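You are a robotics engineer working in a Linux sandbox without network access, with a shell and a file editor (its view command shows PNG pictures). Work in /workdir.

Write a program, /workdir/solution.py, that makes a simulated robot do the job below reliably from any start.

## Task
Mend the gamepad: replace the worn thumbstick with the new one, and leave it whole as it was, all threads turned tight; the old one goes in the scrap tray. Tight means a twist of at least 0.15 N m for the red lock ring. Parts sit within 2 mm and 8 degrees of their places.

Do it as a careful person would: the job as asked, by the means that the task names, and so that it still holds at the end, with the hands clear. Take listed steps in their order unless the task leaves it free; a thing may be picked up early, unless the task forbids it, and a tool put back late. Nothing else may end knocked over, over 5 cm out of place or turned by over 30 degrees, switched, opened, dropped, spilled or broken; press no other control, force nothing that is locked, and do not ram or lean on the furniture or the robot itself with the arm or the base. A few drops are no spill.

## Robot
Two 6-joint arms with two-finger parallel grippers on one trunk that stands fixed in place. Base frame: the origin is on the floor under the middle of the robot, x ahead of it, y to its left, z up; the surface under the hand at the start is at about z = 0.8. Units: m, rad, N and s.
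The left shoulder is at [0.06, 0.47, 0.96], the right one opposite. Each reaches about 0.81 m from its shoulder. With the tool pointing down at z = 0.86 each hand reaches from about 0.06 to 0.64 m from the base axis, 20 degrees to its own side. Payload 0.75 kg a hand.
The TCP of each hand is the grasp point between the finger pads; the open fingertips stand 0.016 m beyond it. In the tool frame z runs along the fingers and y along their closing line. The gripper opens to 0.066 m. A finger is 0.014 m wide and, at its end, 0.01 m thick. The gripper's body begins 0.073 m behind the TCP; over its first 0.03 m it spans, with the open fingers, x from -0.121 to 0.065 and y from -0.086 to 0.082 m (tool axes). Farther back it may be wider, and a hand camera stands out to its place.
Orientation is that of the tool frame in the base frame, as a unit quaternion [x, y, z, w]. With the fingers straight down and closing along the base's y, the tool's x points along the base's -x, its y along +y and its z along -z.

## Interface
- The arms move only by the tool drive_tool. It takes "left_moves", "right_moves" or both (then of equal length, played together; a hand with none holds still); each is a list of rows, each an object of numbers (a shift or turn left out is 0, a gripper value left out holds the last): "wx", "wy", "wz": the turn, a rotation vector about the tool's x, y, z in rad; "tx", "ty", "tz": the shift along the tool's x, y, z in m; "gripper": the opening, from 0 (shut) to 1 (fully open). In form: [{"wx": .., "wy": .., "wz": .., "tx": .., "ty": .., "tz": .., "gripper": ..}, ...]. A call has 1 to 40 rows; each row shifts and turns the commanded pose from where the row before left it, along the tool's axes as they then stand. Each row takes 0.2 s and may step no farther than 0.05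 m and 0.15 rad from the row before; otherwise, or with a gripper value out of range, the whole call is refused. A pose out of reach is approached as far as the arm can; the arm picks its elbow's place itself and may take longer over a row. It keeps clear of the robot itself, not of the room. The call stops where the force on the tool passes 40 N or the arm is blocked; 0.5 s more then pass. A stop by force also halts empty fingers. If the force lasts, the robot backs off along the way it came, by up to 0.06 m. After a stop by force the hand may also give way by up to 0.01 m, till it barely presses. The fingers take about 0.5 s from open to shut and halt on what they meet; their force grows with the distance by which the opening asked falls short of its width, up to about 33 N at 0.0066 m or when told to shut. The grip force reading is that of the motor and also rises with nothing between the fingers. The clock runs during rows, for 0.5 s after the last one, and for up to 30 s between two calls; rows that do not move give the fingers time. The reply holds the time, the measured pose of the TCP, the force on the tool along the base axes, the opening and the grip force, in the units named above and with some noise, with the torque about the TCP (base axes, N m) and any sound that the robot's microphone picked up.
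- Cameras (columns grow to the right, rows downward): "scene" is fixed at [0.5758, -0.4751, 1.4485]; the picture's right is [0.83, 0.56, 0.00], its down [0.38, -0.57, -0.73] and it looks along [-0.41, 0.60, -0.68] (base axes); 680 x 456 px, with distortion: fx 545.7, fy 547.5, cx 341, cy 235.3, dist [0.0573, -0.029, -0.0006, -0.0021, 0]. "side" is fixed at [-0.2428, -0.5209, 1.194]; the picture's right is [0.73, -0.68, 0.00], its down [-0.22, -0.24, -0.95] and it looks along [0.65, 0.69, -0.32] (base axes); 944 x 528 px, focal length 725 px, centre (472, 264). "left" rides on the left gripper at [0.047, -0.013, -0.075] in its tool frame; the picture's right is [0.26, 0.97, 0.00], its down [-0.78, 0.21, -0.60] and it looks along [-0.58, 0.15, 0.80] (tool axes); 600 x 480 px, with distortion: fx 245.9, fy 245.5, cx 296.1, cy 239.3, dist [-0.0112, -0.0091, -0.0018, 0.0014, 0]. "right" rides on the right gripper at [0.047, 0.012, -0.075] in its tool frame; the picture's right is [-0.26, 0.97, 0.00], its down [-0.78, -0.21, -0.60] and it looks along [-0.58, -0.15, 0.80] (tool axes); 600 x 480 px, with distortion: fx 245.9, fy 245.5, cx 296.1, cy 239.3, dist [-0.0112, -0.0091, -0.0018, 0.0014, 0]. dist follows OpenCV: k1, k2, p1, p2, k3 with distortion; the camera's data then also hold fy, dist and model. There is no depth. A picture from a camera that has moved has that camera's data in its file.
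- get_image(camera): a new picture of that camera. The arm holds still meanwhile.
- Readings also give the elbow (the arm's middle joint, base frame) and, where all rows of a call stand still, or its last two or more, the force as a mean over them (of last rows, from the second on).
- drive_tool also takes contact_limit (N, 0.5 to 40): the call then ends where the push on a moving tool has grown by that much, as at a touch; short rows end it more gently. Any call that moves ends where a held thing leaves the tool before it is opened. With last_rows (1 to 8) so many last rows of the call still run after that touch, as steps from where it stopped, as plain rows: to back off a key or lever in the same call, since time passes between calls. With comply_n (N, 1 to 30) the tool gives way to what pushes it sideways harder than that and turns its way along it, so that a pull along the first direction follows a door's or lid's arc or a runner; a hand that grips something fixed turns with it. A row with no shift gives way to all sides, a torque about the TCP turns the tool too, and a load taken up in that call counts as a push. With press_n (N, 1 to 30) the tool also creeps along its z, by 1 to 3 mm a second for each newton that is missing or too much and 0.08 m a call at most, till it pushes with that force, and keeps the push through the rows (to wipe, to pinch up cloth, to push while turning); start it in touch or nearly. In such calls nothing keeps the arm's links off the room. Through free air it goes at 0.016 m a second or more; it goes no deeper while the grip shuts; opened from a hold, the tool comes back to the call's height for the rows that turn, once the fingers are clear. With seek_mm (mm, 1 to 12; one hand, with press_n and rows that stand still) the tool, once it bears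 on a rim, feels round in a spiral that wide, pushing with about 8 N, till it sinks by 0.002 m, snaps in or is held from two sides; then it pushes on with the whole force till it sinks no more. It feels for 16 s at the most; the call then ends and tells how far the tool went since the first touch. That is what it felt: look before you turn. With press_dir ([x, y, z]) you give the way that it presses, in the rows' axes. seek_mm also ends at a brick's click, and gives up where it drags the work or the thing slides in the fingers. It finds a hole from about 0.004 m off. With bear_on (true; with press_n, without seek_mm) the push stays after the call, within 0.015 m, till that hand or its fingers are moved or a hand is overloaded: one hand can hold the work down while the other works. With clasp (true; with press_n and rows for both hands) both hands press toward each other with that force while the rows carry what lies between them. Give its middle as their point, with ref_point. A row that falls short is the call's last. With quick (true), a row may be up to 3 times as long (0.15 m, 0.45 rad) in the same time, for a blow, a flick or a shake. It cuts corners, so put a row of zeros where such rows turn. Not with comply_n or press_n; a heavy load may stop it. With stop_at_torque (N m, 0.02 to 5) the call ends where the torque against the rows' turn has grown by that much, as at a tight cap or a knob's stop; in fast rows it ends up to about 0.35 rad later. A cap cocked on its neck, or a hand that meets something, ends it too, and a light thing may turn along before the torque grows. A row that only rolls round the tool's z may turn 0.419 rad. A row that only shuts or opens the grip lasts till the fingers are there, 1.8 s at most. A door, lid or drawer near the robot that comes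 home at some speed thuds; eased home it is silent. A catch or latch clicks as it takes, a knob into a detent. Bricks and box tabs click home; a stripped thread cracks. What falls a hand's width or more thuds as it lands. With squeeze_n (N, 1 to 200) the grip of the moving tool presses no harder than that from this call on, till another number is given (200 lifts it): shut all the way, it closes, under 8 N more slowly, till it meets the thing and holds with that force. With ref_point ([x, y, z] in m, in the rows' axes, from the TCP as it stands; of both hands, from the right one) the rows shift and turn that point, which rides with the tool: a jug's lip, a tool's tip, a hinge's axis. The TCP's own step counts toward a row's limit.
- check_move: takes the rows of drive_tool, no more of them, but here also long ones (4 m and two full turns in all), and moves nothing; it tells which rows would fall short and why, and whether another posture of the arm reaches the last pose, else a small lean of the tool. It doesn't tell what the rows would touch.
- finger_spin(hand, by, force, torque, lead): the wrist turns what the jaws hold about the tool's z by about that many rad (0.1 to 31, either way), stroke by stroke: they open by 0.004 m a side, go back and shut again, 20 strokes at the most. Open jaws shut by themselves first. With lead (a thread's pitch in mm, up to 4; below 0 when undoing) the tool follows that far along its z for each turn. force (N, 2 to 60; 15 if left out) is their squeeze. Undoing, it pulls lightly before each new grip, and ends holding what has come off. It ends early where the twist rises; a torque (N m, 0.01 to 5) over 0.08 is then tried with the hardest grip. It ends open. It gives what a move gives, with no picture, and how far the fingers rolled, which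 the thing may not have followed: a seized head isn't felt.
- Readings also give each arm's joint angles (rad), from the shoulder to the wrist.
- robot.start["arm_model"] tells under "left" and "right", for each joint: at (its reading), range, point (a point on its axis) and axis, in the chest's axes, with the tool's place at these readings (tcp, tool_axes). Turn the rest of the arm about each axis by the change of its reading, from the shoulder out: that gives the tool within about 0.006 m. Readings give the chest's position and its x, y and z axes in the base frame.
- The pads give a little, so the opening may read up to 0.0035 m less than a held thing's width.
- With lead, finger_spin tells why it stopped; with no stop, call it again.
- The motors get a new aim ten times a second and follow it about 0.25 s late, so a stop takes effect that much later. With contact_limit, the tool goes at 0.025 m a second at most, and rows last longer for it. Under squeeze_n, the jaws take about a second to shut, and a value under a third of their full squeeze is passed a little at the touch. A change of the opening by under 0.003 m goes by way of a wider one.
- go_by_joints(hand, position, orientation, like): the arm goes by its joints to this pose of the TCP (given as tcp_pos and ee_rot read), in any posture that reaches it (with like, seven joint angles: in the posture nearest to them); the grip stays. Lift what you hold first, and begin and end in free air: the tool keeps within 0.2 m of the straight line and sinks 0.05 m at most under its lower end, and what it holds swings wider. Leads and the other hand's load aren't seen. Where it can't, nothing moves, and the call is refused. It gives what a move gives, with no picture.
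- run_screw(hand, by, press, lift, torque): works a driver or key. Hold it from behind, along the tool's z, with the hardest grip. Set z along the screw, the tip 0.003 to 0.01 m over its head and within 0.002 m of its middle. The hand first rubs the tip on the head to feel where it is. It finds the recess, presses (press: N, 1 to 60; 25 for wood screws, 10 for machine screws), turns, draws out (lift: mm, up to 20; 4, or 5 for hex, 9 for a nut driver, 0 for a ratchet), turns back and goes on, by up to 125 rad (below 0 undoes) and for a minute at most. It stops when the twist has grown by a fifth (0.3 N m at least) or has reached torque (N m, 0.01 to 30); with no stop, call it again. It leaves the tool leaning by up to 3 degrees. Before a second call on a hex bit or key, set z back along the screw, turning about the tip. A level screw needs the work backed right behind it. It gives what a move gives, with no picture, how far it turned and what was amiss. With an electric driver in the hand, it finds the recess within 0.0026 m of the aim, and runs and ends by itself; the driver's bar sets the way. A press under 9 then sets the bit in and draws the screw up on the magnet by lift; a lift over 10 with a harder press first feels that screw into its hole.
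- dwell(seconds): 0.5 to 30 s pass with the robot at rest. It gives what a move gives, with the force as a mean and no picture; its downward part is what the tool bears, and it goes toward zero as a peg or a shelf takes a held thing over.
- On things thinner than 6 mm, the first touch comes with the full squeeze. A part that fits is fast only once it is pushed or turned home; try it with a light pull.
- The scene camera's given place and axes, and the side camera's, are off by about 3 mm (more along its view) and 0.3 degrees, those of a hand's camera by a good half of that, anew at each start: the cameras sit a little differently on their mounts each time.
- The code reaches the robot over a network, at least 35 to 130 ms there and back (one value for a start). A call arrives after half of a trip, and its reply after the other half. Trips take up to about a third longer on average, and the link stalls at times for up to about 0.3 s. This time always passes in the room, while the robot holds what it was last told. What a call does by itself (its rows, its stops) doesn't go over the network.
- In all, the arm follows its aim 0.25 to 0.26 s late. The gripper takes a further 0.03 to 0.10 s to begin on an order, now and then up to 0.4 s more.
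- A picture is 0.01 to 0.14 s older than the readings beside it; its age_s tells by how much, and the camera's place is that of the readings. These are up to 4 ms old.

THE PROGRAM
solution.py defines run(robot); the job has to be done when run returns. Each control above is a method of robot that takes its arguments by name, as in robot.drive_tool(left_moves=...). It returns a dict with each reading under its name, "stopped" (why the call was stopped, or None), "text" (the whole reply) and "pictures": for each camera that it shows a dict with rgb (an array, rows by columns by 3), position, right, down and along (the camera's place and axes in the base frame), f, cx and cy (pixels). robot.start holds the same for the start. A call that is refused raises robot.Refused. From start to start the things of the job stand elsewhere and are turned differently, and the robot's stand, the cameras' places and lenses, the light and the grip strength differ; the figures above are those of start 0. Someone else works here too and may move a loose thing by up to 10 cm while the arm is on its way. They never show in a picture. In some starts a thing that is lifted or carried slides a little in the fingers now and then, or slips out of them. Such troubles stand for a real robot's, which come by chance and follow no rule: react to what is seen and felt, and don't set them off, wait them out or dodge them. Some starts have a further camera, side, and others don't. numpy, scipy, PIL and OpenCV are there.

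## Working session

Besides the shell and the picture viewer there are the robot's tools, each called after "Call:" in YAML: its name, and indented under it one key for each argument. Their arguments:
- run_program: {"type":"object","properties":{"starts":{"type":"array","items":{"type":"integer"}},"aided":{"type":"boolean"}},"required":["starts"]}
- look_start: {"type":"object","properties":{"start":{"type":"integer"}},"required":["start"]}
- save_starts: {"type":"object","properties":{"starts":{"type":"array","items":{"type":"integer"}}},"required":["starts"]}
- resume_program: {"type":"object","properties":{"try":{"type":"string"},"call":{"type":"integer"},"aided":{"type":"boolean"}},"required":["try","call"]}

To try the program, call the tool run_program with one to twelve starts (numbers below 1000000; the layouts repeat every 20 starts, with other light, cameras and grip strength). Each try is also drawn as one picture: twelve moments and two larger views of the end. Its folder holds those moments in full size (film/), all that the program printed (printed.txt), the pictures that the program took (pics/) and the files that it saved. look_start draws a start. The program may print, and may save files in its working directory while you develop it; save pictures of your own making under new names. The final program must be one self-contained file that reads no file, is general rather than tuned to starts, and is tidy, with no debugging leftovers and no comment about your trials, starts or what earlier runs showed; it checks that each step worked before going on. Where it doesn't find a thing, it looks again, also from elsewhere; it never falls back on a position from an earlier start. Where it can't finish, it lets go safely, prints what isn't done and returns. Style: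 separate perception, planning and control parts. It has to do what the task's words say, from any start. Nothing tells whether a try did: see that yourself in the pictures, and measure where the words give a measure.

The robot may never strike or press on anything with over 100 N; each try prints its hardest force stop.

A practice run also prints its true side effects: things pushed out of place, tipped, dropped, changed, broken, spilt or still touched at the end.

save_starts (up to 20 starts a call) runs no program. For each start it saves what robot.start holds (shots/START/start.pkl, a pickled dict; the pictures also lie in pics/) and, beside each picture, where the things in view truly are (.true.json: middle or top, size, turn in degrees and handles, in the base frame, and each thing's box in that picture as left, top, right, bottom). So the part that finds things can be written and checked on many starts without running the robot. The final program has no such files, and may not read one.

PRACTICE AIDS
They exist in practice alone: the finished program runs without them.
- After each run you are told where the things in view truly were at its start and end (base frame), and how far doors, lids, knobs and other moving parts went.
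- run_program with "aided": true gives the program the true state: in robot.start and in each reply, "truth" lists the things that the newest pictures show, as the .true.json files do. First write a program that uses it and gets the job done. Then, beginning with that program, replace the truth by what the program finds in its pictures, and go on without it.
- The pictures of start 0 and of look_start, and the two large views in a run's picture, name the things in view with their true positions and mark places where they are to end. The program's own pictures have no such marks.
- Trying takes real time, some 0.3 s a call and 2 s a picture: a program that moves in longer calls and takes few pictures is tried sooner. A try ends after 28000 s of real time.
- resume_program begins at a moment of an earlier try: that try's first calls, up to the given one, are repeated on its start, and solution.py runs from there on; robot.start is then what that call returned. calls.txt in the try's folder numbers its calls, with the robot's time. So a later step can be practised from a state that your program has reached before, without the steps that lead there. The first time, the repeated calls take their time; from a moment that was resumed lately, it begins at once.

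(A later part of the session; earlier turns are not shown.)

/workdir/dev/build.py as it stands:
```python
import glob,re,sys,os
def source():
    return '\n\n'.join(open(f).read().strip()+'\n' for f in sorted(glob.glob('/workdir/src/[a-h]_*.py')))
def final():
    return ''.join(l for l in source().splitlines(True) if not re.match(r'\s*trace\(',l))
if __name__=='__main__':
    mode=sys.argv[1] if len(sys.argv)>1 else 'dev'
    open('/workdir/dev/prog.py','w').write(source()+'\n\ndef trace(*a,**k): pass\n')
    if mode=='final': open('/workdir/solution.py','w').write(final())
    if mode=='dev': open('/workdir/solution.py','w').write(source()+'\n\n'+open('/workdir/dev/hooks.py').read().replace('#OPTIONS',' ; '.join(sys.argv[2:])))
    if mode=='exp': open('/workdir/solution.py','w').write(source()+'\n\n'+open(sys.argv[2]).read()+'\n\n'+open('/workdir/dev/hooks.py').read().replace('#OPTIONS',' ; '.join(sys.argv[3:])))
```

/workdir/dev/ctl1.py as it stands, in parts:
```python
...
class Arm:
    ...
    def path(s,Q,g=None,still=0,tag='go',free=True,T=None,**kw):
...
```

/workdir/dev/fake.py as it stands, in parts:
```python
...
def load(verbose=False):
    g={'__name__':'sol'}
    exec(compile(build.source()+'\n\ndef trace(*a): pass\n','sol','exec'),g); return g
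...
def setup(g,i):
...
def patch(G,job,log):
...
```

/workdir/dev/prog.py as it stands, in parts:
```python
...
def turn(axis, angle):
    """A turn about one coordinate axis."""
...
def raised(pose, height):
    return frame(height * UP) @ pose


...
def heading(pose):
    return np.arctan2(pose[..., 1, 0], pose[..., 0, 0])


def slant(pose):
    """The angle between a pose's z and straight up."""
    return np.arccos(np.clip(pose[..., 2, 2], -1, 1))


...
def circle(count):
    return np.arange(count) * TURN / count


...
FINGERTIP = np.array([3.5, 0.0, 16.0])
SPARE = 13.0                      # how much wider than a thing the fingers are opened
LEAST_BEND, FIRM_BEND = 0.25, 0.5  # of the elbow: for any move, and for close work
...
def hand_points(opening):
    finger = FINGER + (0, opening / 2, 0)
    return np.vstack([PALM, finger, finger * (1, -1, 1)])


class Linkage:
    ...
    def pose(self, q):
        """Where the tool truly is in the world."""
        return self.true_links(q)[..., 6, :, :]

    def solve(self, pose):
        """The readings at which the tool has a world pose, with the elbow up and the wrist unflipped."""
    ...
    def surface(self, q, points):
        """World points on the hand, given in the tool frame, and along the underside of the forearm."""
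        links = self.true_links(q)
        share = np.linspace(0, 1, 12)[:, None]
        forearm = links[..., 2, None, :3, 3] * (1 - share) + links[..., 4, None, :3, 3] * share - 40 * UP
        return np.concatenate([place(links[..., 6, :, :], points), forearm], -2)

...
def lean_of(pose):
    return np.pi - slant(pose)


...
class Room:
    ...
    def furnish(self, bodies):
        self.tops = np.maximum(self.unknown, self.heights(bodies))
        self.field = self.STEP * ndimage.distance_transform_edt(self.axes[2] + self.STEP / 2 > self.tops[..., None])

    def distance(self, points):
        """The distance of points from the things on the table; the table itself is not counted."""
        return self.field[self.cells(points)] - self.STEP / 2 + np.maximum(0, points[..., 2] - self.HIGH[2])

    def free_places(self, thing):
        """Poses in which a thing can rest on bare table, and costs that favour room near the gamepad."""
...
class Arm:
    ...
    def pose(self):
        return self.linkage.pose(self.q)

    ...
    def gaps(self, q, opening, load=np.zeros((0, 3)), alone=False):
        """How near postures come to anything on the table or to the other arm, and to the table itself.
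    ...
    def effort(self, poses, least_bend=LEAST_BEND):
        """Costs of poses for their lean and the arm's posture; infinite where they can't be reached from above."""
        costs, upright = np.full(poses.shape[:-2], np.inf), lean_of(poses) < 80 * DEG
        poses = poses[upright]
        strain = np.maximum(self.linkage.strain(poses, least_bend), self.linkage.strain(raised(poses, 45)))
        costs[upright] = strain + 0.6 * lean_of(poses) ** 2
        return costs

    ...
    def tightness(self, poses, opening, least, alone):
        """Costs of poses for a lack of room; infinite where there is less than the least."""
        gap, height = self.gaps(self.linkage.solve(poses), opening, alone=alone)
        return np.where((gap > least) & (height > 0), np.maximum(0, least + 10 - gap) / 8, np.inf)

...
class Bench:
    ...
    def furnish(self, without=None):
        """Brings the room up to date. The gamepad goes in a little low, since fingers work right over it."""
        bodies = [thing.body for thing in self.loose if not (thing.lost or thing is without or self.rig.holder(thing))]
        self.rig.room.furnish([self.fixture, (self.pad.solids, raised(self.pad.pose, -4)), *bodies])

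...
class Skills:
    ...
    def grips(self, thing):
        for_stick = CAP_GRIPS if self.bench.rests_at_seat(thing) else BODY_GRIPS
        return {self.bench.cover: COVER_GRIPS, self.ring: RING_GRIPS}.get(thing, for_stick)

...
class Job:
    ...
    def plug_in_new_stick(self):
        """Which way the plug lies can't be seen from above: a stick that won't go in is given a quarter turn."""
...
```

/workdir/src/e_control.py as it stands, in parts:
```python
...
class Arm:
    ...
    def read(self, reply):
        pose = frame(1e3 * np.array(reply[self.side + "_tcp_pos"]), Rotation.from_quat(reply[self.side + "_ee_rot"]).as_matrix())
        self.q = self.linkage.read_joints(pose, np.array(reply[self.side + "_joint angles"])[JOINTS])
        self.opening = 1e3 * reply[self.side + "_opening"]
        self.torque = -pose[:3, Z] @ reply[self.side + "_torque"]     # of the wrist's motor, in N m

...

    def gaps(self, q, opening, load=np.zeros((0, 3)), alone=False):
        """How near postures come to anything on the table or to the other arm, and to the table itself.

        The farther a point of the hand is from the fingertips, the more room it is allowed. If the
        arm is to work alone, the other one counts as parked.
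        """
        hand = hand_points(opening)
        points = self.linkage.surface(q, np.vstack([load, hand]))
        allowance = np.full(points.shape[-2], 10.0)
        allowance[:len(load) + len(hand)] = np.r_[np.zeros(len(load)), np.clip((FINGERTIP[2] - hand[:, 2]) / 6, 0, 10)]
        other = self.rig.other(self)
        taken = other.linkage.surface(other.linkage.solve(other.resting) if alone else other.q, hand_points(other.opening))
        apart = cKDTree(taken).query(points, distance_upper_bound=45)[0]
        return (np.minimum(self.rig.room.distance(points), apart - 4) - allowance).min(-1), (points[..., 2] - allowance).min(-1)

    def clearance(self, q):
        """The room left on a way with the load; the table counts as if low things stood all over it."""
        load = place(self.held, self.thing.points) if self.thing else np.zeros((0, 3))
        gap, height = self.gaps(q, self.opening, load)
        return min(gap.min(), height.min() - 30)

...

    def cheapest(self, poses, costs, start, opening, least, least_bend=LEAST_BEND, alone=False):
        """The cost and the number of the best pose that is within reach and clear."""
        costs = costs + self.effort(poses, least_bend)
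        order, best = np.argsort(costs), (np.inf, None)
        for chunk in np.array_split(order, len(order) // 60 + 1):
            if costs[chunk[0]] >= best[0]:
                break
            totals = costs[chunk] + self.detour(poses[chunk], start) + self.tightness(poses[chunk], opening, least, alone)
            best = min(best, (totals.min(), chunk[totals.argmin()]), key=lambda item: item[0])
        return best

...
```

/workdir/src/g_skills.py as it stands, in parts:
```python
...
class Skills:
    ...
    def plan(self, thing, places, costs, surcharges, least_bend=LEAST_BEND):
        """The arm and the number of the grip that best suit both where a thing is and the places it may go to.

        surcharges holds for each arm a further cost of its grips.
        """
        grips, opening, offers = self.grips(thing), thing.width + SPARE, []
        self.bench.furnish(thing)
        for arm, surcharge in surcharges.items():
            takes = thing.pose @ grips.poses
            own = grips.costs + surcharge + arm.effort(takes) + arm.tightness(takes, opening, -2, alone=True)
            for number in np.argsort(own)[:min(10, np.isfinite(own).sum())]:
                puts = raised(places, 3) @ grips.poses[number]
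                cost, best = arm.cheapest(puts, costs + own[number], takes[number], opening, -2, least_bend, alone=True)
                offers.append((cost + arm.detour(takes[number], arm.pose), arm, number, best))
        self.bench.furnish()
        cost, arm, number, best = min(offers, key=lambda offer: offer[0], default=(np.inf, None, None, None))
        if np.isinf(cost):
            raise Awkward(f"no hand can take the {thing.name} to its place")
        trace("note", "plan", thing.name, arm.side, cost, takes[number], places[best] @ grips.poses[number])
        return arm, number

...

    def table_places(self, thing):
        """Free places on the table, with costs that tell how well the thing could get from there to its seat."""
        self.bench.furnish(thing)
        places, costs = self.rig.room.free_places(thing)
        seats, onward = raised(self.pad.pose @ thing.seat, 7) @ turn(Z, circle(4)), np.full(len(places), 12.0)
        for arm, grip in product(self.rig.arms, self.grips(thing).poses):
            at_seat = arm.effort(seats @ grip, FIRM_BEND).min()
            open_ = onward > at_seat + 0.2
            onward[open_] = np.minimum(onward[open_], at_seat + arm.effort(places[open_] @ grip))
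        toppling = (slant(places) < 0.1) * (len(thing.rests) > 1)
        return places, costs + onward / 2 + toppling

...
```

```bash
cd /workdir && cat dev/fake.py; ls shots | head -30; ls dev
```

```text
"""planning-only dry run: ideal arms, perception replaced by truth"""
import sys,time; sys.path.insert(0,'/workdir/dev')
import build,pickle,json,numpy as np
def load(verbose=False):
    g={'__name__':'sol'}
    exec(compile(build.source()+'\n\ndef trace(*a): pass\n','sol','exec'),g); return g
def things(i):
    T={}
    import glob
    for f in glob.glob(f'/workdir/shots/{i}/pics/*.true.json'):
        d=json.load(open(f)); d=d if isinstance(d,list) else d.get('things',d)
        for t in d: T[t['name']]=t
    return T
def setup(g,i):
    from types import SimpleNamespace as NS
    G=NS(**g); st=pickle.load(open(f'/workdir/shots/{i}/start.pkl','rb')); T=things(i)
    G.Arm.fit_mount=lambda s,p: np.linalg.inv(s.linkage.read_pose(s.q))@G.camera_pose(p)
    job=G.Job(NS(start=st)); b=job.bench; rig=job.rig
    c=np.r_[T['black oval cover']['centre'][:2],.8]*1e3
    for a in rig.arms: a.linkage.base=G.frame(-c)
    def put(th,name,dz=None,dyaw=90):
        t=T[name]; R=G.turn(2,(t['yaw']+dyaw)*G.DEG)
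        p=np.array(t['centre'])*1e3-c
        if th is b.new and t['tilt']>5: R=G.turn(2,(t['yaw']+dyaw)*G.DEG)@G.turn(1,t['tilt']*G.DEG); th.pose=G.frame(p)@R@G.frame(-th.middle)
        else: th.pose=G.frame([p[0],p[1],max(0,p[2]-th.middle[2]) if th is b.new else 0])@R
        th.lost=False
    put(b.tray,'scrap tray');put(b.block,'spare part block');put(b.card,'repair card');put(b.new,'new thumbstick'); b.pad.lost=False
    b.assemble(); room=rig.room
    bare=(room.floor[...,0]>-130)&(room.floor[...,1]>-310)&(room.floor[...,0]<200)
    p=np.array(T['blue parts tray']['centre'])*1e3-c; bare&=np.linalg.norm(room.floor[...,:2]-p[:2],axis=-1)>35
    bare&=room.heights(b.bodies())==0
    room.chart(bare,b.bodies(),room.SHORT); b.furnish()
    return G,job
def patch(G,job,log):
    def follow(s,path,force=None,**o):
        path=np.array(path); load=G.place(s.held,s.thing.points) if s.thing and len(path)>6 and not o and abs(path[-1]-s.q)[:5].max()>.2 else np.zeros((0,3))
        gap,h=s.gaps(path,s.opening,load); bad=np.isinf(s.linkage.strain(s.linkage.pose(path))).any()
        if gap.min()<-2.5 or h.min()<0 or bad: log.append(f'   {s.side[0]} gap {gap.min():.0f} h {h.min():.0f} bad {bad} in {sys._getframe(2).f_code.co_name}/{sys._getframe(1).f_code.co_name}')
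        s.q=path[-1].copy()
        if o: s.n=getattr(s,'n',0)+1
        if o and s.n>=9: raise G.Stopped('torque')
    G.Arm.follow=follow
    G.Arm.set_opening=lambda s,w: setattr(s,'opening',min(w,66.3))
    def grip(s,t): s.opening=t.width; s.thing=t; s.held=np.linalg.inv(s.pose)@t.pose
    G.Arm.grip=grip; G.Bench.tray_is_filled=lambda s: s.approach(s.nearest(s.tray.pose[:3,3]),s.tray.pose[:3,3],180,80,130) or True; G.Rig.latched=True
    G.Arm.wring=lambda s,w: 1
    st=G.Arm.steer
    def steer(s,pose,way=-1,by_shoulder=False):
        if s.thing:
            low=G.place(pose@s.held,s.thing.points)[:,2].min()
            if low<0: pose=G.raised(pose,-low)
        s.line(pose); return True
    G.Arm.steer=steer
    def sight(s,arm,*th):
        if arm.thing: arm.thing.pose=arm.pose@arm.held
    G.Bench.sight=sight
    ph=G.Skills.push_home
    def push(s,part,*a): ph(s,part,*a); part.pose=s.pad.pose@part.seat; s.k=getattr(s,'k',0)+1; part.pose=G.raised(part.pose,7*(s.k==1)); return 7*(s.k==1)
    G.Skills.push_home=push
if __name__=='__main__':
    np.set_printoptions(precision=0,suppress=True)
    for i in map(int,sys.argv[1:]):
        g=load(); log=[]; t0=time.process_time()
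        def tr(kind,*a):
            if kind=='note' and a[0]=='plan': log.append(f'  plan {a[1]} {a[2]} {a[3]:.1f} lean {G.lean_of(a[4])*57.3:.0f}/{G.lean_of(a[5])*57.3:.0f} to {a[5][:3,3]}')
            if kind=='note' and a[0]=='hold': log.append(f'  hold {a[1]} lean {G.lean_of(a[2])*57.3:.0f} z {a[2][:3,2]*100} x {a[2][:3,0]*100} at {a[2][:3,3]}')
        g['trace']=tr
        G,job=setup(g,i); patch(G,job,log)
        try:
            for s in ('remove_cover','remove_ring','scrap_worn_stick','plug_in_new_stick','screw_ring_tight','press_cover_on'):
                try: getattr(job,s)()
                except G.Awkward as e: log.append(f'  AWK {s} {e}'); getattr(job,s)()
        except G.Trouble as e:
            import traceback; log.append(f'  FAIL {s}: {e} '+'/'.join(f.name for f in traceback.extract_tb(e.__traceback__)[2:]))
        print('layout',i,f'cpu {time.process_time()-t0:.0f}'); 
        seen=set()
        for l in log:
            k=(l[:5],l.split(' in ')[-1])
            if k not in seen: print(l)
            seen.add(k)
0
1
10
11
12
13
14
15
16
17
18
19
2
3
4
5
6
7
8
9
__pycache__
ba.py
build.py
cam.py
cap.py
capsurv.py
ctl0.py
ctl1.py
dv.py
exp1.py
exp2.py
exp3.py
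exp4.py
exp5.py
fake.py
fingermodel.py
hooks.py
inner.pkl
kin.py
models.py
mont.py
padmodel.py
pics.py
plan0.py
prog.py
src036.py
st_102.pkl
st_119.pkl
st_s0.pkl
st_s101.pkl
st_s102.pkl
st_s104.pkl
st_s108.pkl
st_s111.pkl
st_s112.pkl
st_s116.pkl
st_s119.pkl
st_s14.pkl
st_s17.pkl
st_s3.pkl
t1.py
t10.py
t11.py
t12.py
t13.py
t14.py
t15.py
t2.py
t3.py
t4.py
t5.py
t6.py
t7.py
t8.py
t9.py
t_sync.py
tr.sh
u1.py
u2.py
u3.py
u4.py
u5.py
u6.py
u7.py
u8.py
v1.py
v2.py
v3.py
v4.py
v5.py
v6.py
v7.py
vis.py
vis_old.py
w1.py
w2.py
w3.py
w4.py
w5.py
w6.py
w7.py
w8.py
```

```bash
cd /workdir && cat > dev/x1.py <<'EOF'
import sys; sys.path.insert(0,'/workdir/dev')
from fake import *
np.set_printoptions(precision=2,suppress=True,linewidth=200)
i=int(sys.argv[1])
g=load(); log=[]
G,job=setup(g,i); patch(G,job,log)
for s in ('remove_cover','remove_ring','scrap_worn_stick'): getattr(job,s)()
b=job.bench; h=job.hands
for t in b.loose: print(t.name,t.pose[:3,3],G.slant(t.pose)*57.3, G.heading(t.pose)*57.3, t.pose[:3,2])
try: job.plug_in_new_stick()
except G.Awkward as e: print(e)
print(job.new.pose)
thing=job.new; grips=h.grips(thing); opening=thing.width+G.SPARE
b.furnish(thing)
places=G.raised(b.pad.pose@thing.seat@G.turn(2,G.circle(4)),6)
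for arm in job.rig.arms:
    takes=thing.pose@grips.poses
    e=arm.effort(takes); t=arm.tightness(takes,opening,-2,alone=True)
    gap,hh=arm.gaps(arm.linkage.solve(takes),opening,alone=True)
    for n in range(len(takes)):
        if np.isfinite(e[n]):
            puts=G.raised(places,3)@grips.poses[n]
            print(arm.side,n,round(grips.costs[n]*2*57.3),'lean',round(G.lean_of(takes[n])*57.3),'e',round(e[n],2),'gap',gap[n].round(),hh[n].round(),arm.effort(puts,G.FIRM_BEND),arm.tightness(puts,opening,-2,True))
EOF
python dev/x1.py 16
```

```text
repair card [  86. -210.    0.] 0.0 1.0000736613927508 [0. 0. 1.]
scrap tray [ -31. -250.    0.] 0.0 1.0000736613927508 [0. 0. 1.]
block [ -22. -148.    0.] 0.0 -21.001546889247766 [0. 0. 1.]
new thumbstick [ -59.81 -205.41   10.  ] 90.00662952534756 67.0049353133143 [0.39 0.92 0.  ]
cover [  0.02 150.03  -0.  ] 0.0 -90.00662952534758 [0. 0. 1.]
lock ring [120.02  15.03  -0.  ] 0.0 -180.01325905069513 [-0.  0.  1.]
no hand can take the new thumbstick to its place
[[  0.    -1.     0.   105.02]
 [  0.     0.     1.   -79.97]
 [ -1.    -0.    -0.    10.35]
 [  0.     0.     0.     1.  ]]
left 6 15 lean 75 e 1.26 gap -12.0 -37.0 [0.04 0.04 0.04 0.04] [0. 0. 0. 0.]
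left 10 30 lean 60 e 0.73 gap -12.0 -11.0 [0.16 0.16 0.2  0.16] [0. 0. 0. 0.]
left 14 45 lean 45 e 0.37 gap -5.0 6.0 [0.39 0.84  inf 0.37] [0.   0.   0.13 0.  ]
left 18 55 lean 35 e 0.22 gap 4.0 7.0 [0.63  inf  inf 0.59] [inf inf inf inf]
left 22 75 lean 15 e 0.22 gap 12.0 9.0 [1.17  inf  inf 1.12] [inf inf inf inf]
left 36 15 lean 75 e 1.27 gap -12.0 -85.0 [0.04 0.04 0.04 0.04] [0. 0. 0. 0.]
left 40 30 lean 60 e 0.74 gap -12.0 -49.0 [0.16 0.16 0.19 0.16] [0. 0. 0. 0.]
left 44 45 lean 45 e 0.37 gap -12.0 -10.0 [0.38 0.74  inf 0.37] [0. 0. 0. 0.]
left 48 55 lean 35 e 0.22 gap -12.0 7.0 [0.63  inf  inf 0.59] [0.   0.51 0.19 0.  ]
left 52 75 lean 15 e 0.13 gap 12.0 9.0 [1.25  inf  inf 1.12] [inf inf inf inf]
```

```bash
cd /workdir && cp -r src src_bak4 && python - <<'EOF'
import re
p='src/e_control.py'; s=open(p).read()
old=s[s.index("    def gaps(self, q, opening"):s.index("    def clearance(self, q):")]
new='''    def gaps(self, q, opening, load=np.zeros((0, 3)), alone=False):
        """How near postures come to things on the table or, unless alone, to the other arm, and to the table itself.

        The farther a point of the hand is from the fingertips, the more room it is allowed.
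        """
        hand, other = hand_points(opening), self.rig.other(self)
        points = self.linkage.surface(q, np.vstack([load, hand]))
        allowance = np.full(points.shape[-2], 10.0)
        allowance[:len(load) + len(hand)] = np.r_[np.zeros(len(load)), np.clip((FINGERTIP[2] - hand[:, 2]) / 6, 0, 10)]
        apart = self.rig.room.distance(points)
        if not alone:
            taken = cKDTree(other.linkage.surface(other.q, hand_points(other.opening)))
            apart = np.minimum(apart, taken.query(points, distance_upper_bound=45)[0] - 4)
        return (apart - allowance).min(-1), (points[..., 2] - allowance).min(-1)

'''
s=s.replace(old,new)
old=s[s.index("    def cheapest(self"):s.index("    def cheapest(self")]
s=s.replace('''    def cheapest(self, poses, costs, start''','''    def rating(self, poses, opening, least, least_bend=LEAST_BEND, ceiling=np.inf):
        """Costs of poses for an arm that works alone; those over a ceiling are not worked out in full."""
        costs = self.effort(poses, least_bend)
        open_ = np.flatnonzero(costs < ceiling)
        for first in range(0, len(open_), 200):
            costs[open_[first:first + 200]] += self.tightness(poses[open_[first:first + 200]], opening, least, alone=True)
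        return costs

    def cheapest(self, poses, costs, start''')
open(p,'w').write(s)
p='src/g_skills.py'; s=open(p).read()
s=s.replace("own = grips.costs + surcharge + arm.effort(takes) + arm.tightness(takes, opening, -2, alone=True)","own = grips.costs + surcharge + arm.rating(takes, opening, -2)")
s=s.replace('''            at_seat = arm.effort(seats @ grip, FIRM_BEND).min()
            open_ = onward > at_seat + 0.2
            onward[open_] = np.minimum(onward[open_], at_seat + arm.effort(places[open_] @ grip))
''','''            at_seat = arm.rating(seats @ grip, opening, -2, FIRM_BEND).min()
            open_ = onward > at_seat + 0.2
            onward[open_] = np.minimum(onward[open_], at_seat + arm.rating(places[open_] @ grip, opening, 2, ceiling=onward[open_] - at_seat))
''')
s=s.replace('''        places, costs = self.rig.room.free_places(thing)
        seats, onward''','''        places, costs = self.rig.room.free_places(thing)
        opening = thing.width + SPARE
        seats, onward''')
open(p,'w').write(s)
EOF
cat > dev/x2.py <<'EOF'
import sys; sys.path.insert(0,'/workdir/dev')
from fake import *
np.set_printoptions(precision=2,suppress=True,linewidth=200)
i=int(sys.argv[1])
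g=load(); log=[]
G,job=setup(g,i); patch(G,job,log)
tp=G.Skills.table_places
def timed(s,t):
    t0=time.time(); r=tp(s,t); print('table_places',t.name,len(r[0]),round(time.time()-t0,1),np.sort(r[1])[[0,10,100]], r[0][r[1].argmin()][:3,3]); return r
G.Skills.table_places=timed
for s in ('remove_cover','remove_ring','scrap_worn_stick'): getattr(job,s)()
b=job.bench; h=job.hands
try: job.plug_in_new_stick()
except G.Awkward as e: 
    print(e); print(job.new.pose); job.plug_in_new_stick()
EOF
python dev/x2.py 16
```

```text
table_places cover 652 0.4 [0.83 0.97 1.14] [  0. 150.   0.]
table_places cover 652 0.5 [0.83 0.97 1.14] [  0. 150.   0.]
table_places lock ring 686 0.8 [1.13 1.17 1.36] [120.  15.   0.]
table_places new thumbstick 3474 2.4 [1.59 1.6  1.74] [ -0.   205.    10.35]
no hand can take the new thumbstick to its place
[[  0.    -1.     0.     0.  ]
 [  0.     0.     1.   205.04]
 [ -1.    -0.    -0.    10.35]
 [  0.     0.     0.     1.  ]]
```

```bash
cd /workdir && (python dev/fake.py 0 1 2 4 5 6 7 8 9 10 > /tmp/fa.txt 2>&1 &) ; python dev/fake.py 11 12 13 14 15 16 17 18 19 3 > /tmp/fb.txt 2>&1; sleep 20; cat /tmp/fa.txt /tmp/fb.txt | grep -E 'layout|AWK|FAIL|new thumb|worn thumb|Error'
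```

```text
layout 0 cpu 30
  plan worn thumbstick right 2.6 lean 30/30 to [ -31. -255.   45.]
  plan new thumbstick left 0.1 lean 0/0 to [-0. 22. 55.]
layout 1 cpu 32
  plan worn thumbstick right 2.5 lean 30/30 to [ -31. -249.   49.]
  plan new thumbstick left 0.1 lean 0/0 to [ 3. 26. 55.]
layout 2 cpu 32
  plan worn thumbstick right 2.5 lean 30/30 to [ -31. -249.   49.]
  plan new thumbstick right 3.3 lean 35/55 to [-0. 15. 55.]
layout 4 cpu 31
  plan worn thumbstick right 2.3 lean 30/30 to [ -31. -255.   45.]
  plan new thumbstick left 0.4 lean 15/15 to [-1. 26. 57.]
layout 5 cpu 42
  plan worn thumbstick right 2.2 lean 30/30 to [ -31. -249.   49.]
  plan new thumbstick left 0.1 lean 0/0 to [ 3. 26. 55.]
layout 6 cpu 40
  plan worn thumbstick right 2.4 lean 30/30 to [ -31. -249.   49.]
  plan new thumbstick left 0.1 lean 0/0 to [ 3. 26. 55.]
layout 7 cpu 30
  plan worn thumbstick right 2.7 lean 45/25 to [ -31. -243.   48.]
  plan new thumbstick left 0.1 lean 0/0 to [ 3. 26. 55.]
layout 8 cpu 40
  plan worn thumbstick right 2.2 lean 30/30 to [ -31. -249.   49.]
  plan new thumbstick right 0.3 lean 15/15 to [-0. 25. 57.]
layout 9 cpu 29
  plan worn thumbstick right 2.8 lean 30/30 to [ -31. -255.   45.]
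  plan new thumbstick left 0.3 lean 15/15 to [-0. 18. 55.]
layout 10 cpu 34
  plan worn thumbstick right 2.3 lean 30/30 to [ -31. -249.   49.]
  plan new thumbstick left 0.1 lean 0/0 to [ 3. 26. 55.]
layout 11 cpu 26
  plan worn thumbstick right 2.8 lean 45/25 to [ -30. -249.   46.]
  plan new thumbstick left 0.8 lean 30/30 to [ 0. 37. 54.]
layout 12 cpu 40
  plan worn thumbstick right 2.2 lean 30/30 to [ -31. -249.   49.]
  plan new thumbstick right 0.3 lean 15/15 to [-0. 25. 57.]
layout 13 cpu 40
  plan worn thumbstick right 2.2 lean 30/30 to [ -31. -249.   49.]
  plan new thumbstick left 0.1 lean 0/0 to [ 3. 26. 55.]
layout 14 cpu 22
  plan worn thumbstick left 4.3 lean 30/30 to [ -31. -241.   45.]
  plan new thumbstick left 0.1 lean 0/0 to [ 3. 26. 55.]
layout 15 cpu 35
  plan worn thumbstick right 2.3 lean 30/30 to [ -31. -249.   49.]
  plan new thumbstick left 0.2 lean 0/0 to [-0. 22. 55.]
layout 16 cpu 33
  plan worn thumbstick left 4.4 lean 30/30 to [ -31. -249.   49.]
  plan new thumbstick left 2.7 lean 15/15 to [  0. 231.  25.]
  AWK plug_in_new_stick no hand can take the new thumbstick to its place
  plan new thumbstick left 1.5 lean 45/45 to [-14.  26.  52.]
layout 17 cpu 45
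  plan worn thumbstick right 2.3 lean 30/30 to [ -31. -249.   49.]
  plan new thumbstick right 0.3 lean 15/15 to [-8. 26. 55.]
layout 18 cpu 35
  plan worn thumbstick right 2.2 lean 30/30 to [ -31. -249.   49.]
  plan new thumbstick left 0.1 lean 0/0 to [ 3. 26. 55.]
layout 19 cpu 33
  plan worn thumbstick right 2.3 lean 30/30 to [ -31. -249.   49.]
  plan new thumbstick right 1.6 lean 26/30 to [-0. 15. 54.]
layout 3 cpu 21
  plan worn thumbstick left 4.9 lean 30/30 to [ -31. -247.   49.]
  plan new thumbstick left 0.1 lean 0/0 to [-0. 22. 55.]
```

```bash
cd /workdir && python dev/build.py dev && cp solution.py dev/src037.py
```

```text
(no output)
```

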